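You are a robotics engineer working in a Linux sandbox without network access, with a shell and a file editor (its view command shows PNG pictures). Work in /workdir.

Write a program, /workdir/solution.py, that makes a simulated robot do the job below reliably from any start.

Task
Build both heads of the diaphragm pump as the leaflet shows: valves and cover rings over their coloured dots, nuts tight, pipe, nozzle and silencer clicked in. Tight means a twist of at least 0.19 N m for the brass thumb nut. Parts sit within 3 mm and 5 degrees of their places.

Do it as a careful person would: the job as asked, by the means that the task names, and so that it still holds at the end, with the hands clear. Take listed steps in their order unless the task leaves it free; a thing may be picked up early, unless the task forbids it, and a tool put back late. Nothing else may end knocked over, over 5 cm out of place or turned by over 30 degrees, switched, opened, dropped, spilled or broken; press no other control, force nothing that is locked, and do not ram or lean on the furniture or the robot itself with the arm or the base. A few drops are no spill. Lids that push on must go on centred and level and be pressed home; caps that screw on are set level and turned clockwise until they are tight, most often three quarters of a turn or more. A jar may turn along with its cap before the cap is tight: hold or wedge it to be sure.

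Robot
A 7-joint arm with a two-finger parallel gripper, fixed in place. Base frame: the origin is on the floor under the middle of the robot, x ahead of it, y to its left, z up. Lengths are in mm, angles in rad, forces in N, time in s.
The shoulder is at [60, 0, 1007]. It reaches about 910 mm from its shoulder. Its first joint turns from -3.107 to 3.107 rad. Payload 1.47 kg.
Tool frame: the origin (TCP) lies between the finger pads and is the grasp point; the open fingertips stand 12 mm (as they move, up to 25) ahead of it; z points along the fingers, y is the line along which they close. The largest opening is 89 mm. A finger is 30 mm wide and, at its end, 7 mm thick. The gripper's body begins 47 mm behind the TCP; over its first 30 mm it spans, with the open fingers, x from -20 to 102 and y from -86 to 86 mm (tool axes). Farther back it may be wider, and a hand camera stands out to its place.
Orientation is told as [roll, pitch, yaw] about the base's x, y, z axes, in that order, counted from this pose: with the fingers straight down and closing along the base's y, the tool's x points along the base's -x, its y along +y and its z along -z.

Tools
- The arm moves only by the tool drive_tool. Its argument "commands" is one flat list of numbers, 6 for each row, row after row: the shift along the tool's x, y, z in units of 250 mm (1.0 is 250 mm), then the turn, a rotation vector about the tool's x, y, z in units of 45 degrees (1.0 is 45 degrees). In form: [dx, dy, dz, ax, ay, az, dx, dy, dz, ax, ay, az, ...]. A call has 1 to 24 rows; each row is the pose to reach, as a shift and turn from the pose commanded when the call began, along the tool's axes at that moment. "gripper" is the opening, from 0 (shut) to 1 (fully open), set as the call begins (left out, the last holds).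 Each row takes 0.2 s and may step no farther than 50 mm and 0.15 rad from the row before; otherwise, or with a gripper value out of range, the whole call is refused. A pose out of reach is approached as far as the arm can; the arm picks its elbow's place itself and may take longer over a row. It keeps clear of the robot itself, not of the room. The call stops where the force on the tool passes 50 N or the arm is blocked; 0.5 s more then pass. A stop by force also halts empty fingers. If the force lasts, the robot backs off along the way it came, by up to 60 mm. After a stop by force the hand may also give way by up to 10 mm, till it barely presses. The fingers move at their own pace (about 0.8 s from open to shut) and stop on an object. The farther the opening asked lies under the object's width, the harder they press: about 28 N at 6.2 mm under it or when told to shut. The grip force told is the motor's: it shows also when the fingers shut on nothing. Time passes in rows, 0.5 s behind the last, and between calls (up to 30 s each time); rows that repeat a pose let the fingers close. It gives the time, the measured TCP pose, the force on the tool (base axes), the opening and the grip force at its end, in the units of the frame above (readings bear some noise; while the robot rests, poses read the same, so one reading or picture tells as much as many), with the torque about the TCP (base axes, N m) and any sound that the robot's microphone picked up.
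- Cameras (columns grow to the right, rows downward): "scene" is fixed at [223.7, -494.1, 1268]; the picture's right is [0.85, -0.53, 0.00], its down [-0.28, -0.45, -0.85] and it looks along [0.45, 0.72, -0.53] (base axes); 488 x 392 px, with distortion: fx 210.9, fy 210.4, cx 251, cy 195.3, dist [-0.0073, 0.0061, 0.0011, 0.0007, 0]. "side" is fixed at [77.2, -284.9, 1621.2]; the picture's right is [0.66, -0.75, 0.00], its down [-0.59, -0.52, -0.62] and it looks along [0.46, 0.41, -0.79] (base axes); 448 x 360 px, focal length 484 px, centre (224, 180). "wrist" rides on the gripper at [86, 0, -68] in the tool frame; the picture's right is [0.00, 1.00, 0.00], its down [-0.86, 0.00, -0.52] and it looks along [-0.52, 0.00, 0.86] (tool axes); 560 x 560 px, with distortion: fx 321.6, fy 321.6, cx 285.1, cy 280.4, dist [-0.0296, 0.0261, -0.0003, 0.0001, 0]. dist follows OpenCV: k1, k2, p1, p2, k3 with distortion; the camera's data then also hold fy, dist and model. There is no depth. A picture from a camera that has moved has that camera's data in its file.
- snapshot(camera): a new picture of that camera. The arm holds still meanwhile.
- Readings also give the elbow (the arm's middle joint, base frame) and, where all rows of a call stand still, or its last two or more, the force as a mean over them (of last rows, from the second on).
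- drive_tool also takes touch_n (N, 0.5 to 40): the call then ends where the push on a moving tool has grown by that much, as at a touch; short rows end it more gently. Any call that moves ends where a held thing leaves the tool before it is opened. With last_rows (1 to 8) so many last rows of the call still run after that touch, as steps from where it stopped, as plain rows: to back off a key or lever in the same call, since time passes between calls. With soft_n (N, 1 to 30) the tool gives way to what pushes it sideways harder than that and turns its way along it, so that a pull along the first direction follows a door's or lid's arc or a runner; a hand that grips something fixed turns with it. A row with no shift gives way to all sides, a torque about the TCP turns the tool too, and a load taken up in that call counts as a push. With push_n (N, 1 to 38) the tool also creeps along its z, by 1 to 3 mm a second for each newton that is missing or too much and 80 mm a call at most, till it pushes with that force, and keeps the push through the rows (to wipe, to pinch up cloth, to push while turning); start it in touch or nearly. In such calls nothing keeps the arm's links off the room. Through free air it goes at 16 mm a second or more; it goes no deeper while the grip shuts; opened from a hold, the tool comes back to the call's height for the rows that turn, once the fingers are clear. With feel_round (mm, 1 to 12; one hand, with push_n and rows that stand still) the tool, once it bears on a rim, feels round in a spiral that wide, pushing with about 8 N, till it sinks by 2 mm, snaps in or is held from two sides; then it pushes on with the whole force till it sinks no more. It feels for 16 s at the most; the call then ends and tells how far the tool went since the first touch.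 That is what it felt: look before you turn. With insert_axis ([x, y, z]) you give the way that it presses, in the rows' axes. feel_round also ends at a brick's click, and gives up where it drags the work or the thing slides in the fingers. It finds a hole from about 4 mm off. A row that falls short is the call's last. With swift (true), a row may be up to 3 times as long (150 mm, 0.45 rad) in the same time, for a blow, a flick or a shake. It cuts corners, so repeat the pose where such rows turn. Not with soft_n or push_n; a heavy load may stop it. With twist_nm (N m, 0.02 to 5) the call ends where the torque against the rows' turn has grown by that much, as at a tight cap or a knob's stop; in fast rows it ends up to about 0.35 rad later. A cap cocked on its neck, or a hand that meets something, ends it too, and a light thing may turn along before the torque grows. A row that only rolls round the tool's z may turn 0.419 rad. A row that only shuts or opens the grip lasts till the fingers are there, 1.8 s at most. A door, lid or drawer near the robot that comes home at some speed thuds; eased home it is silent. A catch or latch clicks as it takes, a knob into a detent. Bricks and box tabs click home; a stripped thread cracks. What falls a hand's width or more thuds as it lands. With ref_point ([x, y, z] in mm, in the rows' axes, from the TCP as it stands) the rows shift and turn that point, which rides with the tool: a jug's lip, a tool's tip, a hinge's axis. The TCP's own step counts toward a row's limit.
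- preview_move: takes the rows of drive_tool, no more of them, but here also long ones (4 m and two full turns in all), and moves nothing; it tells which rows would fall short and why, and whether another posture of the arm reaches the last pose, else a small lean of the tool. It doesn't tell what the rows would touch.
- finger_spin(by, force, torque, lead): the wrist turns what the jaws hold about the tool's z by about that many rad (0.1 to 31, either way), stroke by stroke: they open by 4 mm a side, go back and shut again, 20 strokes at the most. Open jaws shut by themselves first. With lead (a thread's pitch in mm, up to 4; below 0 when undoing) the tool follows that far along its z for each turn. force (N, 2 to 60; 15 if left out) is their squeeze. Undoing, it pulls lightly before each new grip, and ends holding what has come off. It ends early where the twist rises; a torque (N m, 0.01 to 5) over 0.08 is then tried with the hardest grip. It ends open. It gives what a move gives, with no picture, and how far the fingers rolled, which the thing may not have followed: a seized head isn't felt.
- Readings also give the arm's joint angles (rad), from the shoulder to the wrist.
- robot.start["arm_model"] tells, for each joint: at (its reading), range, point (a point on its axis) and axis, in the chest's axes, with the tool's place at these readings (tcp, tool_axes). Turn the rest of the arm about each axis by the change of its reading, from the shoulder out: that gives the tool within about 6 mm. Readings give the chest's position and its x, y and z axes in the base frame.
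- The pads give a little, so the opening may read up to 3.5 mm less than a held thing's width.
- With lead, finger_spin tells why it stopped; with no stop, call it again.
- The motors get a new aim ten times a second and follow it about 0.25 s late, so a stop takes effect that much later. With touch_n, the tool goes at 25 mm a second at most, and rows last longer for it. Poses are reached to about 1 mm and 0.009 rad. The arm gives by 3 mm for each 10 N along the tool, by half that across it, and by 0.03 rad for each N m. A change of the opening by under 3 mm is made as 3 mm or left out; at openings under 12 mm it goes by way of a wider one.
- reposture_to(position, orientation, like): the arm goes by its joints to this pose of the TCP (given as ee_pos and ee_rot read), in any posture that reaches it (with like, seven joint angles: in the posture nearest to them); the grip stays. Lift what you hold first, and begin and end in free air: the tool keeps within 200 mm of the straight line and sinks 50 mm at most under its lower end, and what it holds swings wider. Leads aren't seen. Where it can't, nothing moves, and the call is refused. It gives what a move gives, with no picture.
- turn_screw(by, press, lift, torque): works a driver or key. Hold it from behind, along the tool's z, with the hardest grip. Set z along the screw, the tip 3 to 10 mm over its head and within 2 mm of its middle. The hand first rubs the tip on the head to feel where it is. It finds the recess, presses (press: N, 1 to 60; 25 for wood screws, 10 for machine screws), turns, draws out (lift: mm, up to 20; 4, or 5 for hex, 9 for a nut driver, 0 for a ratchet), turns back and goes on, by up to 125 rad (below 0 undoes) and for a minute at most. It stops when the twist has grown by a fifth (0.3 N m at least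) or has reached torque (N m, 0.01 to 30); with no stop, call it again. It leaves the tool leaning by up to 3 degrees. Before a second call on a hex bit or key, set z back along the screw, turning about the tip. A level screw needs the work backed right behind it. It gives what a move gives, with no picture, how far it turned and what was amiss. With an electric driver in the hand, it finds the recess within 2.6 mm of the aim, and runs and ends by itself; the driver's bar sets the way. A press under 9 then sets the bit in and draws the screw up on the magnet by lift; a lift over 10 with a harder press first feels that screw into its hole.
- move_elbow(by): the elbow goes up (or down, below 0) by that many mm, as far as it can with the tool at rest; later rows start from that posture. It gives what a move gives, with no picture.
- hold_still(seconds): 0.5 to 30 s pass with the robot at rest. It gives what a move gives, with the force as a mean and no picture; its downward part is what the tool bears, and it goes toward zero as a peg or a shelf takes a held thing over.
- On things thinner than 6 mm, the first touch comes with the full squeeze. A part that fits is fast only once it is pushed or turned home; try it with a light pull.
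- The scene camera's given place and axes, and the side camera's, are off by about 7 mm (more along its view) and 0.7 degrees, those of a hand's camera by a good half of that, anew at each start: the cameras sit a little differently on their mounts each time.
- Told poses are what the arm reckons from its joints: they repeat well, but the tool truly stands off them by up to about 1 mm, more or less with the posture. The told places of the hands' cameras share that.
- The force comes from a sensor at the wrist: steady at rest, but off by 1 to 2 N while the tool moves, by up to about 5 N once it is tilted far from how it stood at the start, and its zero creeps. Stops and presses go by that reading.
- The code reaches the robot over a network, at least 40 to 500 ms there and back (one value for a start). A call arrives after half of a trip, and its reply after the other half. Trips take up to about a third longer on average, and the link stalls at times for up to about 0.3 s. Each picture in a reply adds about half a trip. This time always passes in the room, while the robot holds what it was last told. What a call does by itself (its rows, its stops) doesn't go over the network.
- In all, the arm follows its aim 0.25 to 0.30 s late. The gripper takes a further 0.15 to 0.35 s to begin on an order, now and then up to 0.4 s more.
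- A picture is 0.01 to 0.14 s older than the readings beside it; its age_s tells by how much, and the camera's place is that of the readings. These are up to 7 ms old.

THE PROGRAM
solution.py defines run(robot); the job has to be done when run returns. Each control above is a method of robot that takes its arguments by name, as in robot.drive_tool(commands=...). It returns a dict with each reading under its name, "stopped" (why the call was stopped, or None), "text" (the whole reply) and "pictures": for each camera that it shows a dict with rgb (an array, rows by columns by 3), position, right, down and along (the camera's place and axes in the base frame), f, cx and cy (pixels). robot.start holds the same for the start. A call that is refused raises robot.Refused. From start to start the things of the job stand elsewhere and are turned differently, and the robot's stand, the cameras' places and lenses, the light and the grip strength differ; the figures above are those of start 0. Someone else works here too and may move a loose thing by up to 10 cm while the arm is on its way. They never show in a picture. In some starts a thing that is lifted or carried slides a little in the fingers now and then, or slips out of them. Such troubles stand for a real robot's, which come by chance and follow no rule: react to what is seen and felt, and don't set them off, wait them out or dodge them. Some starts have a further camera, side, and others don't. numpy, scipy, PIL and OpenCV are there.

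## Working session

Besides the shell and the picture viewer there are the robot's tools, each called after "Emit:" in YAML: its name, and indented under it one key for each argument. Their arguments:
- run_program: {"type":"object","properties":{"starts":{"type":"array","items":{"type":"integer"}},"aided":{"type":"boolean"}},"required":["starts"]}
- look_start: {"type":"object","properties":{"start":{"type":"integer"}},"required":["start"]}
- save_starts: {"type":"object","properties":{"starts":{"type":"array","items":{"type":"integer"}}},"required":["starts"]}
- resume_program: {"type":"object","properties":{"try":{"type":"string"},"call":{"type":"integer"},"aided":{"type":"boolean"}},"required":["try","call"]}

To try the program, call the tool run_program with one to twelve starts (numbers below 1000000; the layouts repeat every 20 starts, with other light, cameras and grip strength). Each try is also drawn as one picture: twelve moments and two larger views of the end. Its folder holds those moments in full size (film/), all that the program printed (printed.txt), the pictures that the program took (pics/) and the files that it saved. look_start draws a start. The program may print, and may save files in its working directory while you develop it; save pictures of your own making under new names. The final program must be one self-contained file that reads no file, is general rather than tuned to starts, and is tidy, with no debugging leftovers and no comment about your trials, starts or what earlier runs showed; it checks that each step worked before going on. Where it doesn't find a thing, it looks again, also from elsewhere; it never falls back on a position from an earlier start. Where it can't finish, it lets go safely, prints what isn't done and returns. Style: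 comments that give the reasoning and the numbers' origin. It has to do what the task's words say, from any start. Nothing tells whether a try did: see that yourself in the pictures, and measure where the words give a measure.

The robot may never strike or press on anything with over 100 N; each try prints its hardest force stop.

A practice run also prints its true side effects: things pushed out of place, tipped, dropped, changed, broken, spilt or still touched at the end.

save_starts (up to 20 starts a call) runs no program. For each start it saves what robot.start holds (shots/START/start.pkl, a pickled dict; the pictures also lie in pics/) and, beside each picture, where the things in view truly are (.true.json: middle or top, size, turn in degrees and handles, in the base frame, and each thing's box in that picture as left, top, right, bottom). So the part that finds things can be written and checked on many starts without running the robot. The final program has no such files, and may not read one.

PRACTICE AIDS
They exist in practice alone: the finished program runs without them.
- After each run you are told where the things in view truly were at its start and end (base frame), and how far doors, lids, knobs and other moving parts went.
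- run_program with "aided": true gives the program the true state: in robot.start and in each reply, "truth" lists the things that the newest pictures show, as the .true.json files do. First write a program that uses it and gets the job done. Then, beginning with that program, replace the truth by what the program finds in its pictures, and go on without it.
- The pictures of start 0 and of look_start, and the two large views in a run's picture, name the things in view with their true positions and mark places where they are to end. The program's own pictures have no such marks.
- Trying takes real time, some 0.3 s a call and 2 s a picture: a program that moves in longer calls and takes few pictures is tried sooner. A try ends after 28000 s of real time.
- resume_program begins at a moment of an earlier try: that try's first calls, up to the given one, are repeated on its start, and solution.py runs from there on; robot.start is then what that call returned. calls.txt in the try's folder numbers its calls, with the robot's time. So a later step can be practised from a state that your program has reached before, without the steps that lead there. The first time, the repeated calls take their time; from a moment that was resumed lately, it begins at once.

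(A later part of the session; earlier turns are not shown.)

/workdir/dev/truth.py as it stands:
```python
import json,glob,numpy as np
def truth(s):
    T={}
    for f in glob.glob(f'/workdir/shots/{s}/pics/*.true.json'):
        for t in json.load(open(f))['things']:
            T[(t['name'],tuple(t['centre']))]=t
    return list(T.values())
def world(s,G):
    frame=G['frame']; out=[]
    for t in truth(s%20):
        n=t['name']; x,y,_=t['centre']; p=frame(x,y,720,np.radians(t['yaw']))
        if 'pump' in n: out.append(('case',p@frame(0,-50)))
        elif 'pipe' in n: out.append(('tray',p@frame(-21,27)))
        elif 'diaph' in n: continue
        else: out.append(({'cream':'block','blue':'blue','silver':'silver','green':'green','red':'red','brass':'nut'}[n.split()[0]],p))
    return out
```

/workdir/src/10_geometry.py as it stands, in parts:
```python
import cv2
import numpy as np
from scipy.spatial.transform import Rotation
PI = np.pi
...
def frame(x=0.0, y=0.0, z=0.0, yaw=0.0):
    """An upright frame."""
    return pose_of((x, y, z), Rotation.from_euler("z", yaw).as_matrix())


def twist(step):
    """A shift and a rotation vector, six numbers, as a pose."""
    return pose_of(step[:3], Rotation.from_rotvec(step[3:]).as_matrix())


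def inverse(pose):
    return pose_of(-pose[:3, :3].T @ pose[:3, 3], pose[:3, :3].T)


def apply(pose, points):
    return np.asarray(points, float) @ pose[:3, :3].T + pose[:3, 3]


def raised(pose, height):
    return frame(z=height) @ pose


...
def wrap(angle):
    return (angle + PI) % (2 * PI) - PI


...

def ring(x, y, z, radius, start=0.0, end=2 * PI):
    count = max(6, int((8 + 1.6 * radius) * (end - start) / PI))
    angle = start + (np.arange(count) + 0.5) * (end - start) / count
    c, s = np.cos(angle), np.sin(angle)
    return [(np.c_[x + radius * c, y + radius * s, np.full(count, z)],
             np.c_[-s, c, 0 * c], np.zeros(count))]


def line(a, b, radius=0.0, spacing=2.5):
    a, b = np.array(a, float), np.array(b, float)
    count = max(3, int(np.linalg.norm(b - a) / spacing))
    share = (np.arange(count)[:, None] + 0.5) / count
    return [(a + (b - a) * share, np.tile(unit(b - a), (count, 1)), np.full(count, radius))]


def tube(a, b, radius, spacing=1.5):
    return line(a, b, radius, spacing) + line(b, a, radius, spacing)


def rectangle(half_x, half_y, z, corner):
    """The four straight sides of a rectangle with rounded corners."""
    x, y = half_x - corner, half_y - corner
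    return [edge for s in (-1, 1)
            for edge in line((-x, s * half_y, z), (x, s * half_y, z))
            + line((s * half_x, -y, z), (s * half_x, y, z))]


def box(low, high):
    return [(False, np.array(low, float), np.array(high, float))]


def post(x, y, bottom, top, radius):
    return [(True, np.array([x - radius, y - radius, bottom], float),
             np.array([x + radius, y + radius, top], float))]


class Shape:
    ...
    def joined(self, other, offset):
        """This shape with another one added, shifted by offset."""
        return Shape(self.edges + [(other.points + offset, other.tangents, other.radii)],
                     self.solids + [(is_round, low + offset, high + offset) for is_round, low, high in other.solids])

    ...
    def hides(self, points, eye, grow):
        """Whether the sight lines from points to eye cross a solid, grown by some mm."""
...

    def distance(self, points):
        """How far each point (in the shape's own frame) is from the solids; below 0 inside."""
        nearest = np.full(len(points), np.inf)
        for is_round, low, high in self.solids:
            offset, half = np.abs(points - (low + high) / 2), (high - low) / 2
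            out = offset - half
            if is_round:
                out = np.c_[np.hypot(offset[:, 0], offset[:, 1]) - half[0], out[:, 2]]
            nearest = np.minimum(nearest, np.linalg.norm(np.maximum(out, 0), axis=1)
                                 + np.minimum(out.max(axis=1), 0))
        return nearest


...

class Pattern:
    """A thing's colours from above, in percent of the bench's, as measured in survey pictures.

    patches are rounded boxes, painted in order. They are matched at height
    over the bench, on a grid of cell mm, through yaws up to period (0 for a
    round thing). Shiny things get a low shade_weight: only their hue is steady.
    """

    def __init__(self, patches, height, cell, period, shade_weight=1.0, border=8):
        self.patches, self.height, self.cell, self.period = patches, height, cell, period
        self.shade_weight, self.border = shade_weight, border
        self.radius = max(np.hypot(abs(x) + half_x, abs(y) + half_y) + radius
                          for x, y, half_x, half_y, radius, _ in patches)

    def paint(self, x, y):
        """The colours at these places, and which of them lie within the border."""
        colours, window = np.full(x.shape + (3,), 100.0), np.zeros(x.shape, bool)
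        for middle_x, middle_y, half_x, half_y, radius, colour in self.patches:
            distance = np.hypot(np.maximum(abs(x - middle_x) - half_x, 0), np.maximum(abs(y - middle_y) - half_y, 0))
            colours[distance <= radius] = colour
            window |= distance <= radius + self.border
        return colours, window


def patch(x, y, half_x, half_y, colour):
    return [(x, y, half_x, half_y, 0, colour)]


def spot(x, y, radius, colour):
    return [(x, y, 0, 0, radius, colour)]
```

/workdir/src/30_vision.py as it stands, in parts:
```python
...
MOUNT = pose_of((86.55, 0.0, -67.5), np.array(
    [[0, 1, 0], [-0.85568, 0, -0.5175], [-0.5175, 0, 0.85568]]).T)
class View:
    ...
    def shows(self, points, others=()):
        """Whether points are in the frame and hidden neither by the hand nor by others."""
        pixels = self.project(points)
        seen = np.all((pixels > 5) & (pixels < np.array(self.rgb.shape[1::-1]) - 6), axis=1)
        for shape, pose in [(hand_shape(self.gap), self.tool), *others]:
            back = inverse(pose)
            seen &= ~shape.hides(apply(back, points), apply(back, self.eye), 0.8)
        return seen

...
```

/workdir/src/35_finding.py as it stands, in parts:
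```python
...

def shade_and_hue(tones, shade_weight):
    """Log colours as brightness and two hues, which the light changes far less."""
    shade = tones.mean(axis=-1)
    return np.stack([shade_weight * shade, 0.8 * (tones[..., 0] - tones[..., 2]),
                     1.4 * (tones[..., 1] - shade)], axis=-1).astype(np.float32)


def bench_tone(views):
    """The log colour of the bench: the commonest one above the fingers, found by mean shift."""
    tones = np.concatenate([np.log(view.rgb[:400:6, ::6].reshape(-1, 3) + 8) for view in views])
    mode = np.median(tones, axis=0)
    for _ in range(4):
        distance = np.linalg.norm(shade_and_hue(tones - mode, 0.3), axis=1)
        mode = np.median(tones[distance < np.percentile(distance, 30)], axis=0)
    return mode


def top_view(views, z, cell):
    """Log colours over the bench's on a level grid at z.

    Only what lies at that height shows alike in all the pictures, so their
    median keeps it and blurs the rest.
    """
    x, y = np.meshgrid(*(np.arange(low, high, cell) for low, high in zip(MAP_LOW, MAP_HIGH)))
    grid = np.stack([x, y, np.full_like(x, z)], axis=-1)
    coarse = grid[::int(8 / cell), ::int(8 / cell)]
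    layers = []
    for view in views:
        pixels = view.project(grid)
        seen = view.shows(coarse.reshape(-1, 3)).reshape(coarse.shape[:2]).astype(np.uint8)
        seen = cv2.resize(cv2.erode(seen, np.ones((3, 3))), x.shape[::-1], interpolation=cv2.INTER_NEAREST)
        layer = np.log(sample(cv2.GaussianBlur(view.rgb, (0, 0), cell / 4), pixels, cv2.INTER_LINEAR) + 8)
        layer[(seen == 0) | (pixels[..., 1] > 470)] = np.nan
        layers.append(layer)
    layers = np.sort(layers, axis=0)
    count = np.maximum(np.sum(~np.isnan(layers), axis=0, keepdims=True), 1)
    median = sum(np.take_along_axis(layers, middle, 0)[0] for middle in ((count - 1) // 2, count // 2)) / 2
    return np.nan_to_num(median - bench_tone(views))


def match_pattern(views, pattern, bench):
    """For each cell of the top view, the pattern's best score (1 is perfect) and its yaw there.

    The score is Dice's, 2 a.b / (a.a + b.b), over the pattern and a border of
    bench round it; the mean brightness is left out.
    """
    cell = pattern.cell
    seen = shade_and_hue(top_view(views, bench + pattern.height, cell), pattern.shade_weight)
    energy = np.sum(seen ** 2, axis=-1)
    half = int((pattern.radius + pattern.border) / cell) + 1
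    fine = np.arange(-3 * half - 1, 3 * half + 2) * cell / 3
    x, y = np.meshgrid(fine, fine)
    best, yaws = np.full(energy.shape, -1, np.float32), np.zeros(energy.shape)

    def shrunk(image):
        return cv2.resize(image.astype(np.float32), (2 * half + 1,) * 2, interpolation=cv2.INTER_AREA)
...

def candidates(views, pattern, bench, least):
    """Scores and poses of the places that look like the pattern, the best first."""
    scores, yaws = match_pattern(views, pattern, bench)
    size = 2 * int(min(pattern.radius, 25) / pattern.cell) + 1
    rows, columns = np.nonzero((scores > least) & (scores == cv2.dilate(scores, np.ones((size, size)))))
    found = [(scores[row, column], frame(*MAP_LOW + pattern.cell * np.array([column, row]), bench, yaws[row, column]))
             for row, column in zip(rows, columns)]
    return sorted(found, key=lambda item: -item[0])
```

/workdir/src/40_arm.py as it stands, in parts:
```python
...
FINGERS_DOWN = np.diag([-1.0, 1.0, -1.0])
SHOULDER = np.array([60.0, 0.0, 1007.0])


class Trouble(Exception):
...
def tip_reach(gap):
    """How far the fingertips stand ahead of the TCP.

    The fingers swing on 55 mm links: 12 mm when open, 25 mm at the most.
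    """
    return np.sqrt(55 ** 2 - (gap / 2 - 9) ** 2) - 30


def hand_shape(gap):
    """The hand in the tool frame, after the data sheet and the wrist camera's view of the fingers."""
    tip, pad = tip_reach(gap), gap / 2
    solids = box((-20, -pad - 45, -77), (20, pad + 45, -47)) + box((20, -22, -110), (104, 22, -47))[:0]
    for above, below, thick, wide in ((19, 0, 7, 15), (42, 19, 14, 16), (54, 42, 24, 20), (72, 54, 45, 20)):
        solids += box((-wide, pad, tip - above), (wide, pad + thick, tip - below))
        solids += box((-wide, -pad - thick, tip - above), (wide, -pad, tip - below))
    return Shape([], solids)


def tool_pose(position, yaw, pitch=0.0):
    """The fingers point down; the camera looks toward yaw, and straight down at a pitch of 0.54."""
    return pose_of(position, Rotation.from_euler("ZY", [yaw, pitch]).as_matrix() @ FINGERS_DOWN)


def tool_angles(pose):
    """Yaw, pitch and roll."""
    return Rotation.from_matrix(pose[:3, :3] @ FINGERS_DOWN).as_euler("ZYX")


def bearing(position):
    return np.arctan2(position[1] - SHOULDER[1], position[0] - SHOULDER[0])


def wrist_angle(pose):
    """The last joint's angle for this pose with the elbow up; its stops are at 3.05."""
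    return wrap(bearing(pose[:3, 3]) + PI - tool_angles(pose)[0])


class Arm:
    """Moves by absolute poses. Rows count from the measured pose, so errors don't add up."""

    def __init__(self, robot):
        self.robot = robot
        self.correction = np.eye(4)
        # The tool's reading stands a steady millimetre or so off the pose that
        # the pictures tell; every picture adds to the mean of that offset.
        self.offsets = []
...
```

```bash
cd /workdir && sed -n '/^\[65\]/,/^\[72\]/p' runs/007_start1/log.txt | cut -c1-420; grep -v " drive" runs/014_start1/log.txt | tail -9 | cut -c1-250;  grep -v " drive" runs/013_start1/log.txt | grep -i "pipe" | cut -c1-200 | head -34
```

```text
[65]    drive 2 {} [ 417.29 -115.09  878.26] [-1.1 -2.2 -0.6] 56.0 
[65] miss [ 0.43 -1.07 63.94]
[66]    drive 12 {'touch_n': 5} [ 416.49 -114.99  872.66] [-0.6 -3.1 -2.1] 56.0 stopped in row 11: the force on the tool changed by as much as was asked; the commanded pose now lies on the row's line, as far along as the tool got
[66] in [-0.37 -0.97 58.34]
[67]    drive 3 {'push_n': 10, 'feel_round': 3} [ 416.49 -116.19  819.46] [ 9.8 -4.   1.2] 56.0 mean force: [-0.83, -1.92, 4.36] | the tool went since the first touch: [0.1, -1.0, -2.2]
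[67] felt [-0.58 -1.95  5.12]
[68]    drive 2 {'touch_n': 10} [ 416.29 -116.19  819.76] [ 7.7 -6.9  2.6] 56.0 
[69]    drive 11 {'touch_n': 8} [ 416.39 -116.29  819.46] [-0.3  0.1 -0.4] 56.0 stopped in row 6: the force on the tool changed by as much as was asked; the commanded pose now lies on the row's line, as far along as the tool got
[69] down [-0.57 -2.12  5.13]
[70]    drive 1 {'gripper': 0.7303370786516854} [ 416.29 -116.29  819.46] [-0.4 -0.2 -0.2] 64.7 mean force: [-0.32, -0.07, -0.41]
[71]    drive 3 {} [ 416.09 -116.09  864.46] [-0.1 -0.1 -0.3] 64.7 
[72] block after [-0.69  0.12 -0.02  0.    0.   -0.  ] 0.866
[76] noz-69 fits [-0.19  0.08 -0.  ] 0.918 [ 0.05 -0.36 -0.    0.   -0.   -0.02] 0.839
[78] noz-69 at (-0.6, 0) [-0.8   0.61 13.99] [0.1 0.2 0. ] 
[80] noz-69    stop [-0.8  -0.19 11.09] [ 0.1  0.3 -0.2] 
[81] noz-69 push10 [-0.34  0.    8.49] [-5.6 -0.1 10.9] 
[82] noz-69 push15 [-0.73 -0.28  5.48] [-5.1  0.9 13.9] 
[83] noz-69 push20 [-0.75 -0.24  4.78] [-6.1  1.4 19.9] 
[84] noz-69 push25 [-0.31 -0.25  4.08] [-7.   1.2 24.9] 
[85] noz-69 push30 [-0.36 -0.34 -0.53] [-2.2  1.3 22.8] heard: snap
[86] noz-69 push35 [-0.36 -0.34 -0.53] [-9.2  3.4 36.8] 
```

```bash
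cd /workdir && sed -n '/^\[73\]/,/^\[85\]/p' runs/007_start1/log.txt | cut -c1-330; sed -n '/^\[57\]/,/^\[63\]/p' runs/007_start1/log.txt | cut -c1-200; grep -v " drive" runs/012_start1/log.txt | grep -i "pipe" | cut -c1-170 | head -34
```

```text
[73]    drive 1 {'gripper': 0.7865168539325843} [ 416.22 -116.16  864.37] [-0.4  0.1 -0.2] 69.5 mean force: [-0.23, 0.12, -0.25]
[74]    drive 3 {} [ 416.12 -115.66  935.37] [-0.2  0.1 -0.4] 69.5 
[75]    drive 4 {} [304.42 -87.56 934.57] [-0.2 -0.2 -0.3] 69.5 
[76]    drive 5 {} [304.12 -86.96 792.27] [-0.2  0.1 -0.4] 69.5 
[77] block seen [-0.05 -0.31  0.    0.    0.    0.  ] 0.918 234 [0.05 0.06 0.01 0.   0.   0.  ]
[78]    drive 3 {} [304.61 -88.39 755.38] [-1.1 -0.1  0.1] 69.5 stops so far: 1, the hardest at 50 N | stopped in row 3: the force on the tool passed its limit at 50 N (the readings are from after the stop); the commanded pose is now the measured one
[79]    drive 2 {} [305.91 -88.19 752.48] [-7.1  0.  11.2] 70.9 stops so far: 1, the hardest at 50 N
[80]    drive 1 {'gripper': 0.0} [305.51 -87.09 748.68] [-0.4  0.   4.3] 56.0 mean force: [-1.81, -0.18, 4.31] | stops so far: 1, the hardest at 50 N
[80] 27.4
[81]    drive 7 {} [305.41 -87.59 765.38] [-0.4 -0.1 -1.7] 56.0 stops so far: 1, the hardest at 50 N
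[82]    drive 6 {} [305.01 -86.89 935.88] [-0.2 -0.1 -1.7] 56.0 stops so far: 1, the hardest at 50 N
[83]    drive 7 {} [526.41 -97.19 934.88] [-0.3 -0.3 -1.5] 56.0 stops so far: 1, the hardest at 50 N
[84]    drive 3 {} [523.61 -97.69 892.38] [-0.1 -0.1 -1.7] 56.0 stops so far: 1, the hardest at 50 N
[85] block held [-0.86  0.02  1.88 -0.14 -1.87 -0.21] 0.435 207 [0.19 0.13 0.15 0.   0.   0.  ]
[57]    drive 3 {} [ 324.11 -259.67  750.53] [-0.1 -0.2 -0.4] 69.5 
[58]    drive 2 {} [ 324.41 -258.67  748.03] [ 0.   0.1 -0.3] 69.5 
[59]    drive 1 {'gripper': 0.0} [ 324.41 -258.67  748.13] [-0.1  0.1 -0.2] 56.0 mean force: [-0.08, 0.01, 0.09]
[59] 28.1
[60]    drive 7 {} [ 324.61 -258.87  766.23] [ 0.   0.  -1.8] 56.0 
[61]    drive 6 {} [ 324.51 -259.77  935.33] [-0.1  0.2 -1.6] 56.0 
[62]    drive 6 {} [ 417.31 -115.67  934.83] [-0.1  0.  -1.2] 56.0 
[63]    drive 3 {} [ 416.41 -115.97  890.33] [-0.3 -0.2 -1.7] 56.0 
[6] pipe seen [ 1.63  0.01  0.   -0.   -0.    0.  ] 0.786 163 [0.13 0.06 0.01 0.   0.   0.  ]
[14] pipe held0 [ 0.28 -0.17 -0.   -0.   -0.   -0.21] 0.701
[14] pipe target [ 0.08 -0.39 -0.    0.   -0.    0.26] 0.908 211 [0.04 0.05 0.   0.   0.   0.  ]
[15] pipe miss [-0.03 -0.28 16.31] [-1.  -0.8 -1.5] [0.13, -0.16, 0.03] 1145.1 
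[17] pipe touch [-0.31  0.03 11.38] [-1.4 -0.7  0. ] [0.16, -0.08, 0.01] 1148.2 stopped in row 11: TOUCH
[18] pipe felt [-0.83 -0.18  1.17] [-1.1 -0.8 -0.3] [0.13, -0.15, 0.04] 1151.4 the tool went since the first touch: [-0.9, 0.2, -10.3] | stopped in row 3: it sank and bea
[20] pipe push12 [-0.62 -0.35  1.05] [-6.9  0.7 11.8] [0.18, 0.04, 0.03] 1153.1 
[21] pipe push16 [-0.56 -0.36  0.95] [-8.5  1.1 15.4] [0.2, 0.13, 0.0] 1154.6 
[22] pipe push20 [-0.52 -0.35  0.95] [-10.6   1.6  19.2] [0.2, 0.14, 0.0] 1156.1 
[23] pipe relax [-0.52 -0.35  0.95] [-10.6   1.6  19.4] [0.2, 0.12, -0.02] 1157.2 
[27] pipe after [ 0.    0.28  2.62  0.    0.   -0.  ] 0.836
[31] pipe ptouch [ 0.51 -0.39  0.54] [-1.1 -1.3  0.7] [0.19, -0.1, 0.04] 1168.5 stopped in row 16: TOUCH
[32] pipe press10 [ 1.31 -0.39 -0.36] [-3.7 -0.5 10. ] [0.13, 0.03, 0.04] 1170.0 
[33] pipe press16 [ 1.71 -0.39 -0.66] [-7.6  0.  17.6] [0.18, 0.17, 0.04] 1171.5 
[34] pipe press22 [ 1.71 -0.49 -0.76] [-10.4   0.7  23.4] [0.17, 0.3, 0.04] 1173.0 
[35] pipe press28 [ 1.71 -0.49 -0.86] [-13.1   1.4  29.1] [0.18, 0.39, 0.06] 1174.5 
[36] pipe press33 [ 1.71 -0.49 -0.86] [-15.    1.8  32.7] [0.21, 0.45, 0.02] 1175.9 
[37] pipe press38 [ 1.61 -0.79 -0.96] [-17.6   2.4  38.3] [0.23, 0.57, 0.03] 1177.4 
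[41] pipe ptouch [ 0.54  0.03 -0.16] [-1.1 -1.1 -0.2] [0.15, -0.17, 0.03] 1184.4 stopped in row 14: TOUCH
[42] pipe press10 [ 0.84 -0.07 -0.86] [-5.3 -0.4 11. ] [0.2, -0.17, 0.05] 1185.9 
[43] pipe press16 [ 0.84 -0.07 -0.96] [-8.4  0.3 16.9] [0.23, -0.14, 0.06] 1187.3 
[44] pipe press22 [ 0.84 -0.17 -1.06] [-11.5   1.   22.9] [0.29, -0.1, 0.05] 1188.8 
[45] pipe press28 [ 0.44 -0.47 -2.06] [-14.2   2.   27.3] [0.25, -0.06, 0.07] 1190.3 heard: snap
[46] pipe press33 [ 0.44 -0.47 -2.16] [-15.7   2.4  31.3] [0.27, -0.04, 0.08] 1191.8 
[47] pipe press38 [ 0.44 -0.57 -2.16] [-20.7   3.8  37.9] [0.36, 0.05, 0.09] 1193.3 
[51] pipe after [-0.04 -0.06  2.52  0.    0.   -0.  ] 0.807
[54] pipe grip [ 28.63   4.86 -15.75] [-0.8 -1.7 -0.7] [0.13, -0.12, 0.03] 1201.3 
[55] pipe pull [ 28.63   4.76 -15.75] [ 3.7 -1.2 -3.8] [0.08, -0.03, 0.0] 1202.3 
[56] pipe pull [ 28.63   4.76 -15.75] [  6.7  -1.8 -10.1] [0.14, -0.2, -0.01] 1203.4 
[57] pipe pull [ 28.53   4.86 -15.75] [ 12.6  -3.7 -17.2] [0.15, -0.17, -0.01] 1204.5 
```

```bash
cd /workdir && cat > src/20_kit.py <<'EOF'


# ---------------------------------------------------------------------------
# The kit. Sizes were measured by fitting these shapes to close pictures.
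# ---------------------------------------------------------------------------

BENCH_Z = 720.0                 # first guess; the calibration measures it
DECK = 66.2                     # the crankcase's top face over the bench
STUD_TOP = 128.0
HEAD_X, STUD_Y, PORT_X = 55.0, 35.5, 14.0
BLOCK_H, COVER_H, TRAY_H = 24.0, 28.0, 17.0
SIDES = (-1, 1)

# The crankcase's frame: origin on the bench under the middle of the deck,
# x to the right as one faces the name plate, y toward the motor.
CASE = Shape(
    rectangle(88, 46, DECK, 9)
    + [edge for s in SIDES for radius in (5, 11) for edge in ring(s * HEAD_X, 0, DECK, radius)]
    + [edge for s in SIDES for t in SIDES
       for edge in tube((s * HEAD_X, t * STUD_Y, DECK + 4), (s * HEAD_X, t * STUD_Y, STUD_TOP - 2), 2.8, 3)],
    box((-88, -46, 0), (88, 46, DECK)) + box((-37, 46, 0), (37, 146, 78)) + box((-22, 66, 70), (22, 116, 97))
    + [solid for s in SIDES for t in SIDES for solid in post(s * HEAD_X, t * STUD_Y, DECK, STUD_TOP, 2.8)])
CASE_PATCHES = (patch(0, 0, 88, 46, (90, 90, 93)) + patch(0, 84, 34, 38, (52, 68, 90))
                + patch(0, 133, 30, 11, (55, 55, 57)) + patch(0, 90, 18, 18, (68, 72, 78))
                + spot(-HEAD_X, 0, 11, (120, 120, 120)) + spot(HEAD_X, 0, 11, (120, 120, 120)))

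TRAY = Shape(rectangle(90, 56, TRAY_H, 6), box((-90, -56, 0), (90, 56, TRAY_H)))
TRAY_PATCHES = patch(0, 0, 90, 56, (122, 123, 123))

# The leaflet is only an obstacle: an A3 sheet that leans back at 61 degrees.
# Its pattern is its pale lower margin, with bare bench in front and at both ends.
LEAFLET = Shape([edge for a, b in (((-210, 0), (210, 0)), ((-210, 0), (-210, 297)), ((210, 0), (210, 297)))
                 for edge in line((*a, 0), (*b, 0), spacing=8)], box((-210, 0, -150), (210, 297, 0)))
LEAFLET_LEAN = twist([0, 0, 0, np.radians(61), 0, 0])
LEAFLET_PATTERN = Pattern(patch(0, 0, 290, 16, (100, 100, 100)) + patch(0, 8, 210, 8, (150, 147, 138)),
                          height=5, cell=5, period=2 * PI, border=0)


class Kind:
    """A sort of part. Its origin is the middle of the face that it rests on when fitted.

    period is the turn after which it looks the same (0 if it is round), width
    what the fingers close on, grips the heights to try for the fingertips,
    below how far a stem reaches under the origin. A part that lies on the
    bench has a pattern to find it by.
    """

    def __init__(self, name, shape, patches, period, width, grips, below=0.0, **pattern):
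        self.name, self.shape, self.patches, self.period = name, shape, patches, period
        self.width, self.grips, self.below = width, grips, below
        self.pattern = Pattern(patches, period=period, **pattern) if pattern else None


def plate(height, port_radii):
    return Shape(rectangle(28, 44, height, 4)
                 + [edge for s in SIDES for edge in ring(0, s * STUD_Y, height, 3.5)]
                 + [edge for s in SIDES for radius in port_radii for edge in ring(s * PORT_X, 0, height, radius)],
                 box((-28, -44, 0), (28, 44, height)))


def ports(colour):
    return spot(-PORT_X, 0, 7.5, colour) + spot(PORT_X, 0, 7.5, colour)


def cover(name, colour):
    """Its green ring is on -x, its red ring on +x."""
    patches = (patch(0, 0, 28, 44, colour) + spot(-PORT_X, 0, 12, (80, 135, 100))
               + spot(PORT_X, 0, 12, (165, 90, 95)) + ports(0.7 * np.array(colour)))
    return Kind(name, plate(COVER_H, [8, 12]), patches, 2 * PI, 56, (5, 13, 21), height=COVER_H, cell=3)


def valve(name, colour):
    """Its shiny top may look white, and the yellow tape may lie under it: only red and green count."""
    shape = Shape(ring(0, 0, 20, 6.9) + ring(0, 0, 1, 7) + tube((0, 0, 2), (0, 0, 18), 7), post(0, 0, 1, 20, 7))
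    return Kind(name, shape, spot(0, 0, 7.5, colour), 0, 14, (12, 14), height=15, cell=2, weights=(0.15, 1.3, 0.2))


DIAPHRAGM = Kind("diaphragm", Shape(ring(0, 0, 2, 23.1) + ring(0, 0, 10.5, 13.1),
                                    post(0, 0, 0, 2, 23) + post(0, 0, 2, 10.5, 13)),
                 spot(0, 0, 23, (55, 54, 54)) + spot(0, 0, 13, (134, 131, 126)), 0, 26, (4, 6), below=12)
BLOCK = Kind("valve block", plate(BLOCK_H, [7.3]), patch(0, 0, 28, 44, (180, 169, 144)) + ports((113, 105, 88)),
             PI, 56, (6, 12, 17), height=BLOCK_H, cell=3)
GREEN_VALVE, RED_VALVE = valve("green valve", (70, 118, 80)), valve("red valve", (140, 75, 72))
BLUE_COVER, SILVER_COVER = cover("blue cover", (46, 78, 129)), cover("silver cover", (148, 147, 146))
NUT = Kind("thumb nut", Shape(ring(0, 0, 14.9, 12) + ring(0, 0, 14.9, 3.3), post(0, 0, 0, 14.9, 12.4)),
           spot(0, 0, 12.5, (152, 125, 67)) + spot(0, 0, 3.5, (90, 75, 45)), 0, 24.6, (4, 7),
           height=13, cell=2, weights=(0.5, 1, 1))
PIPE = Kind("pipe", Shape(
    tube((-26, 0, 33), (26, 0, 33), 5.9)
    + [edge for s in SIDES for edge in ring(s * 41, 0, 5, 10) + tube((s * 41, 0, 8), (s * 41, 0, 19), 5.9)],
    box((-44, -4.2, 28.8), (44, 4.2, 37.2))
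    + [solid for s in SIDES for solid in post(s * 41, 0, 0, 5, 10) + post(s * 41, 0, 5, 33, 5.9)]),
    patch(0, 0, 47, 7, (125, 85, 55)), PI, 11.8, (22,), below=13)
NOZZLE = Kind("nozzle", Shape(ring(0, 0, 8.3, 10) + ring(0, 0, 33.5, 3.1),
                              post(0, 0, 0, 8.3, 10) + post(0, 0, 8, 33.5, 5.5)),
              spot(0, 0, 10, (44, 77, 49)), 0, 12, (10.5,), below=13)
SILENCER = Kind("silencer", Shape(ring(0, 0, 42.5, 10.6) + tube((0, 0, 12), (0, 0, 39), 10.8),
                                  post(0, 0, 0, 42.5, 10.8)),
                spot(0, 0, 11, (66, 36, 36)), 0, 22, (20,), below=13)

# The tray's pockets hold these parts upright by their stems.
POCKETS = [(DIAPHRAGM, -62, 28), (DIAPHRAGM, 2, 28), (NOZZLE, 62, 28), (SILENCER, -62, -27), (PIPE, 21, -27)]


class Seat:
    """Where a part belongs, in the crankcase's frame.

    entry is how far over its seat the part first meets its stud or hole, and
    guides the fitted parts that have that hole (none: the crankcase has it).
    """

    def __init__(self, kind, x, y, z, entry, guides=()):
        self.kind, self.offset, self.entry, self.guides = kind, np.array([x, y, z], float), entry, guides
        self.pose = frame(x, y, z)


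def leaflet_steps():
    """The leaflet's steps in order; the seats within a step may be filled in any order.

    The dots on the crankcase read green, red, green, red from the left.
    """
    block_top = DECK + BLOCK_H
    cover_top = block_top + COVER_H
    diaphragms = [Seat(DIAPHRAGM, s * HEAD_X, 0, DECK, DIAPHRAGM.below) for s in SIDES]
    blocks = [Seat(BLOCK, s * HEAD_X, 0, DECK, STUD_TOP - DECK) for s in SIDES]
    valves = [Seat(kind, block.offset[0] + x, 0, block_top - 9.5, 9.5, [block])
              for block in blocks for kind, x in ((GREEN_VALVE, -PORT_X), (RED_VALVE, PORT_X))]
    covers = [Seat(kind, s * HEAD_X, 0, block_top, STUD_TOP - block_top)
              for s, kind in zip(SIDES, (BLUE_COVER, SILVER_COVER))]
    nuts = [Seat(NUT, s * HEAD_X, t * STUD_Y, cover_top, STUD_TOP - cover_top) for s in SIDES for t in SIDES]
    pipe = [Seat(PIPE, 0, 0, cover_top, PIPE.below, covers)]
    ends = [Seat(kind, s * (HEAD_X + PORT_X), 0, cover_top, kind.below, [under])
            for s, kind, under in zip(SIDES, (NOZZLE, SILENCER), covers)]
    return [diaphragms, blocks, valves, covers, nuts, pipe, ends]
EOF
python3 - <<'EOF'
p='src/10_geometry.py'; s=open(p).read()
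a=s.index('    def distance(self'); b=s.index('class Pattern')
s=s[:a]+'''    def distances(self, points):
        """How near the points (in the shape's own frame) come to each solid; below 0 is inside."""
        nearest = []
        for is_round, low, high in self.solids:
            offset, half = np.abs(points - (low + high) / 2), (high - low) / 2
            out = offset - half
            if is_round:
                out = np.c_[np.hypot(offset[:, 0], offset[:, 1]) - half[0], out[:, 2]]
            nearest.append(np.min(np.linalg.norm(np.maximum(out, 0), axis=1) + np.minimum(out.max(axis=1), 0)))
        return nearest


def clearances(points, obstacles):
    """How near the points come to each solid of the (shape, pose) pairs."""
    return np.array([np.inf] + [distance for shape, pose in obstacles
                                for distance in shape.distances(apply(inverse(pose), points))])


'''+s[b:]
s=s.replace('''round thing). Shiny things get a low shade_weight: only their hue is steady.''','''round thing). weights are those of brightness, red-green and yellow-blue.''')
s=s.replace("period, shade_weight=1.0, border=8)","period, weights=(1, 1, 1), border=8)").replace("self.shade_weight, self.border = shade_weight, border","self.weights, self.border = weights, border")
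s+='''

def shifted(patches, offset):
    return [(x + offset[0], y + offset[1], *rest) for x, y, *rest in patches]
'''
s=s.replace('''def ring(x, y, z, radius, start=0.0, end=2 * PI):
    count = max(6, int((8 + 1.6 * radius) * (end - start) / PI))
    angle = start + (np.arange(count) + 0.5) * (end - start) / count
''','''def ring(x, y, z, radius):
    count = int(16 + 3.2 * radius)
    angle = (np.arange(count) + 0.5) * 2 * PI / count
''')
open(p,'w').write(s)
p='src/35_finding.py'; s=open(p).read()
a=s.index('def shade_and_hue'); b=s.index('def bench_tone')
s=s[:a]+'''def shade_and_hue(tones, weights):
    """Log colours as brightness, red-green and yellow-blue."""
    mix = np.array([[1 / 3, 1 / 3, 1 / 3], [1, -1, 0], [0.5, 0.5, -1]]) * np.array(weights)[:, None]
    return (tones @ mix.T).astype(np.float32)


'''+s[b:]
s=s.replace("tones - mode, 0.3)","tones - mode, (0.3, 1, 1))").replace("pattern.shade_weight","pattern.weights")
s=s.replace("def top_view(views, z, cell):","def top_view(views, z, cell, others):").replace("view.shows(coarse.reshape(-1, 3))","view.shows(coarse.reshape(-1, 3), others)")
s=s.replace("def match_pattern(views, pattern, bench):","def match_pattern(views, pattern, bench, others):").replace("pattern.height, cell), pattern","pattern.height, cell, others), pattern")
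s=s.replace("def candidates(views, pattern, bench, least):","def candidates(views, pattern, bench, least, others=()):").replace("match_pattern(views, pattern, bench)\n","match_pattern(views, pattern, bench, others)\n")
open(p,'w').write(s)
p='src/40_arm.py'; s=open(p).read()
a=s.index('def hand_shape'); b=s.index('def tool_pose')
s=s[:a]+'''@lru_cache(maxsize=None)
def hand_shape(gap):
    """The fingers and the body in the tool frame; the fingers' steps were measured by touch."""
    tip, pad, widest = tip_reach(gap), gap / 2, 66 + 0.23 * gap
    solids = box((-20, -widest, -77), (20, widest, -47))
    for below, above, thick, wide in ((0, 6, 7, 15), (6, 42, 16, 15), (42, 55, 24, 20),
                                      (55, 59, 32, 20), (59, 63, 40, 20), (63, tip + 47, 48, 20)):
        outer = min(pad + thick, widest)
        if above > below:
            solids += box((-wide, pad, tip - above), (wide, outer, tip - below))
            solids += box((-wide, -outer, tip - above), (wide, -pad, tip - below))
    return Shape([], solids)


@lru_cache(maxsize=None)
def hand_points(gap):
    """Points on the whole hand, with its camera and the wrist; too close together to miss a stud."""
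    points = []
    for spacing, solids in ((5, hand_shape(gap).solids + box((20, -20, -77), (110, 20, -62))),
                            (15, box((-45, -60, -200), (45, 60, -77)) + box((45, -20, -122), (110, 20, -77)))):
        for _, low, high in solids:
            axes = [np.linspace(a, b, int(np.ceil((b - a) / spacing)) + 1) for a, b in zip(low, high)]
            grid = np.stack(np.meshgrid(*axes), axis=-1).reshape(-1, 3)
            points.append(grid[np.any((grid == low) | (grid == high), axis=1)])
    return np.concatenate(points)


'''+s[b:]
s=s.replace('''def tool_pose(position, yaw, pitch=0.0):''','''def tool_pose(position, yaw, pitch=0.0, roll=0.0):''').replace('''Rotation.from_euler("ZY", [yaw, pitch])''','''Rotation.from_euler("ZYX", [yaw, pitch, roll])''')
a=s.index('def wrist_angle'); b=s.index('class Arm')
s=s[:a]+'''def wrist_of(pose):
    """Where the tool's axis meets the sixth joint's (lengths from the arm's model)."""
    return apply(pose, (0, 0, -246.7))


def wrist_angle(pose):
    """The last joint's angle for this pose with the elbow up; its stops are at 3.05."""
    return wrap(bearing(wrist_of(pose)) + PI - tool_angles(pose)[0])


def stretch(pose):
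    """From the shoulder to the forearm's end, 76 mm off the tool's axis. The links add up to 649 mm."""
    arm = wrist_of(pose) - SHOULDER
    along = arm @ pose[:3, 2]
    return np.hypot(np.sqrt(arm @ arm - along ** 2) - 76, along)


def drawn_in(pose, by):
    """The pose moved toward the robot on the level."""
    angle = bearing(pose[:3, 3])
    return frame(-by * np.cos(angle), -by * np.sin(angle)) @ pose


def within_reach(pose):
    for _ in range(3):
        pose = drawn_in(pose, max(stretch(pose) - LONGEST, 0))
    return pose


'''+s[b:]
s=s.replace("SHOULDER = np.array([60.0, 0.0, 1007.0])\n","SHOULDER = np.array([60.0, 0.0, 1007.0])\nSHORTEST, LONGEST = 150.0, 635.0        # the stretch that is used, short of the elbow's stops\n")
open(p,'w').write(s)
p='src/30_vision.py'; s=open(p).read()
s=s.replace("hand_shape(self.gap)","hand_shape(round(self.gap))")
open(p,'w').write(s)
p='src/10_geometry.py'; s=open(p).read()
s=s.replace("import cv2\n","from functools import lru_cache\n\nimport cv2\n",1)
open(p,'w').write(s)
EOF
cat > src/50_planning.py <<'EOF'


# ---------------------------------------------------------------------------
# Choosing grips
# ---------------------------------------------------------------------------

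# The robot's own column, as wide as it looks in the pictures.
COLUMN = (Shape([], post(30, 0, 0, 1100, 110)), np.eye(4))


class Grip:
    """A way to hold a kind of part: tool is the tool's pose in the part's frame.

    The fingers close along the part's x (the pipe's y). cost rises as the
    hold gets shallower, more slanted, more off centre or tighter to get into.
    """

    def __init__(self, kind, tips, margin, pitch, roll, along, half_turn):
        self.opening = round(kind.width + 2 * margin)
        self.is_square = pitch == 0 and roll == 0
        self.is_true = roll == 0 and along == 0 and abs(pitch) < 0.2
        # A pitched hand moves sideways till the part is near the fingertips' lower corner.
        shift = along + np.clip(27 * pitch, -8, 8)
        lower_finger = abs(np.sin(roll)) * (self.opening / 2 + 7)
        yaw = (0 if kind is PIPE else PI / 2) + PI * half_turn
        self.tool = tool_pose((0, 0, tips + lower_finger), yaw, pitch, roll) @ frame(shift, 0, -tip_reach(kind.width))
        self.cost = (0.15 * (tips + lower_finger - kind.grips[0]) + 0.4 * (6 - margin) + 6 * abs(pitch)
                     + 20 * abs(roll) + 0.06 * abs(along))


@lru_cache(maxsize=None)
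def grips_of(kind):
    """All its grips, the best first. Only the plates can be taken off centre or with a roll."""
    is_plate = kind.width > 50
    return sorted((Grip(kind, tips, margin, pitch, roll, along, half_turn)
                   for tips in kind.grips for margin in (6, 3)
                   for pitch in np.arange(-4, 5) * 0.15
                   for roll in ((0, -0.12, 0.12) if is_plate else (0,))
                   for along in ((0, -25, 25) if is_plate else (0,))
                   for half_turn in ((0, 1) if kind.period == 2 * PI else (0,))), key=lambda grip: grip.cost)


def pose_cost(tool, gap, obstacles, bench, target):
    """How awkward a tool pose is; infinite if it is out of reach or the hand would touch something.

    Everything stands on the bench, so the way straight down to a free pose is free too.
    target is the place that the camera should see from 30 mm higher.
    """
    wrist, arm = abs(wrist_angle(tool)), stretch(tool)
    if wrist > 2.7 or not SHORTEST <= arm <= LONGEST:
        return np.inf
    points = apply(tool, hand_points(gap))
    room = clearances(points, obstacles)
    if room.min() < 1 or points[:, 2].min() < bench + 2:
        return np.inf
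    eye = apply(raised(tool, 30), MOUNT[:3, 3])
    hidden = any(shape.hides(apply(inverse(pose), [target]), apply(inverse(pose), eye), 0)[0]
                 for shape, pose in obstacles)
    return 3 * np.sum(np.exp(-room / 4)) + (wrist / 2.7) ** 4 + 3 * hidden


def best_turn(kind, grip, pose, gap, obstacles, bench, look_height):
    """The cost and the part's frame, turned about its axis as its symmetry allows, that suit the grip best."""
    near = [(shape, place) for shape, place in obstacles
            if min(shape.distances(apply(inverse(place), raised(pose, 50)[None, :3, 3]))) < 200]
    turned = [pose @ frame(yaw=yaw) for yaw in np.arange(0, 2 * PI - 0.01, kind.period or PI / 12)]
    return min(((pose_cost(place @ grip.tool, gap, near, bench, apply(pose, (0, 0, look_height))), place)
                for place in turned), key=lambda option: option[0])
EOF
cat > dev/plan1.py <<'EOF'
from off import *
from truth import *
import time
KN=dict(block=BLOCK,blue=BLUE_COVER,silver=SILVER_COVER,green=GREEN_VALVE,red=RED_VALVE,nut=NUT)
LEAF={0:(752,147,-89),1:(690,-60,-95),2:(695,-102,-100),3:(715,84,-89),4:(641,-6,-87),5:(750,155,-91),6:(767,-60,-76),7:(735,80,-88),8:(700,39,-79),9:(650,130,-86),10:(720,-4,-81),11:(786,-45,-87),12:(768,66,-96),13:(705,-12,-97),14:(700,-60,-92),15:(767,-55,-92),16:(817,-38,-87),17:(755,-129,-98),18:(736,461,-43),19:(769,0,-101)}
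def desc(g):
    y,p,r=tool_angles(g.tool); return f'{g.cost:.1f}'+(f'p{p:.2f}' if abs(p)>.01 else '')+(f'r{r:.2f}' if abs(r)>.01 else '')
for s in map(int,sys.argv[1:]):
    W=world(s,globals()); case=[p for n,p in W if n=='case'][0]; tray=[p for n,p in W if n=='tray'][0]
    loose=[(KN[n],p) for n,p in W if n in KN]+[(k,tray@frame(x,y,TRAY_H)) for k,x,y in POCKETS]
    x,y,a=LEAF[s]; fixed=[(TRAY,tray),(LEAFLET,frame(x,y,720,np.radians(a))@LEAFLET_LEAN),COLUMN]; asm=CASE; out=[]; t0=time.time()
    for step in leaflet_steps():
        step=list(step)
        while step:
            best=(np.inf,); 
            for seat in step:
                for i,(k,p) in enumerate(loose):
                    if k is not seat.kind: continue
                    obs=fixed+[(asm,case)]+[(kk.shape,pp) for j,(kk,pp) in enumerate(loose) if j!=i]
                    for g in grips_of(k):
                        if g.cost>best[0]: break
                        if not(g.is_square if k is NUT else 1) or not g.is_true: continue
                        c1,_=best_turn(k,g,p,g.opening,obs,720,k.shape.top)
                        if c1+g.cost>=best[0]: continue
                        c2,_=best_turn(k,g,case@seat.pose,round(k.width+6),obs,720,seat.entry-k.below+1)
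                        if c1+c2+g.cost<best[0]: best=(c1+c2+g.cost,seat,i,g,c1,c2)
            if len(best)==1:
                seat=step[0]; k=seat.kind; i=[i for i,(kk,p) in enumerate(loose) if kk is k][0]; p=loose[i][1]
                obs=fixed+[(asm,case)]+[(kk.shape,pp) for j,(kk,pp) in enumerate(loose) if j!=i]; b=(np.inf,)
                for g in grips_of(k):
                    if g.cost>b[0]: break
                    c=g.cost+best_turn(k,g,p,g.opening,obs,720,k.shape.top)[0]
                    if c<b[0]: b=(c,g)
                c2=best_turn(k,grips_of(k)[0],case@seat.pose,round(k.width+6),obs,720,1)[0]
                out.append(f'**{k.name[:7]}({p[0,3]:.0f},{p[1,3]:.0f}):'+(f'aside {desc(b[1])}+{b[0]-b[1].cost:.1f}' if len(b)>1 else 'NONE')+f' seat{c2:.1f}')
            else:
                _,seat,i,g,c1,c2=best
                if g.cost+c1>2.5 or c2>6: out.append(f'{seat.kind.name[:7]}:{desc(g)}+{c1:.1f}+{c2:.1f}')
            step.remove(seat); loose.pop(i); asm=asm.joined(seat.kind.shape,seat.offset)
    print(s,' '.join(out),f'{time.time()-t0:.0f}s',flush=True)
EOF
cd dev && (python3 plan1.py 0 1 2 3 4 5 6 7 8 9 > ../tmp/d1.txt 2>&1 & python3 plan1.py 10 11 12 13 14 15 16 17 18 19 > ../tmp/d2.txt 2>&1; wait; cat ../tmp/d1.txt ../tmp/d2.txt)
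```

```text
Still running in the background as job /tmp/bash_jobs.1000/67e06407661f (pid 3433).
```

```bash
cd /workdir; cat tmp/d1.txt tmp/d2.txt; ls /tmp/bash_jobs.1000/67e06407661f; cat /tmp/bash_jobs.1000/67e06407661f/rc; ps aux | grep plan1 | head -3
```

```text
0 **thumb n(745,449):aside 4.0p0.60+0.0 seat4.2 58s
1 **valve b(304,-88):aside 3.1r-0.12+1.5 seat3.9 silver :4.5p-0.15+2.7+0.4 65s
2 **thumb n(411,-111):aside 0.9p-0.15+1.0 seat4.2 66s
3 **red val(745,346):aside 2.7p0.45+0.2 seat6.2 **silver (549,-149):aside 3.1r-0.12+1.5 seatinf 47s
4 **silver (475,-107):aside 2.4p-0.15+1.1 seatinf **thumb n(420,171):aside 1.8p-0.30+0.5 seat4.2 54s
5 **thumb n(525,193):aside 0.9p-0.15+0.4 seat4.2 **thumb n(632,464):aside 0.9p0.15+0.0 seat4.2 56s
6 **silver (620,-233):aside 6.4p0.15r-0.12+1.8 seat1.1 66s
7 **red val(620,519):aside 1.8p0.30+0.0 seat6.2 blue co:2.4+2.0+0.1 **silver (580,-75):aside 1.5+0.6 seatinf 46s
8 **valve b(355,-92):aside 4.9p0.30+2.1 seat4.0 **silver (493,-104):aside 1.5+0.3 seat1.2 67s
9 valve b:2.5p-0.15+1.9+0.1 **blue co(542,-174):aside 0.0+0.0 seat1.0 **silver (392,-111):aside 0.0+0.0 seat1.0 66s
10 **silver (466,-178):aside 4.6r-0.12+0.5 seatinf 71s
11 **silver (572,-195):aside 3.6p0.60+2.2 seat1.1 54s
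12 **green v(704,411):aside 1.8p0.30+0.0 seat6.1 **blue co(623,-213):aside 0.0+0.0 seat1.0 **silver (545,-129):aside 1.5+0.0 seat1.0 **thumb n(802,308):aside 5.2p0.60+1.5 seat4.2 38s
13  67s
14 **valve b(397,-78):aside 1.5+0.2 seat3.9 silver :4.5p0.15+2.1+0.4 60s
15 **thumb n(797,243):aside 1.8p0.30+0.0 seat4.2 51s
16 **thumb n(837,309):aside 4.0p0.60+0.0 seat4.2 **thumb n(751,370):aside 3.1p0.45+0.0 seat4.2 51s
17 silver :1.2+1.8+0.5 **thumb n(460,-141):aside 1.8p-0.30+0.9 seat4.2 64s
18 **silver (816,255):aside 5.8p0.45r0.12+3.0 seatinf **thumb n(644,484):aside 1.8p0.30+0.0 seat4.2 49s
19 **silver (524,-217):aside 8.8p0.30r-0.12+6.2 seatinf 66s
pid
rc
stderr
stdout
waiter
0
agent     3470  0.0  0.0   4320  2608 ?        S    00:51   0:00 grep plan1
```

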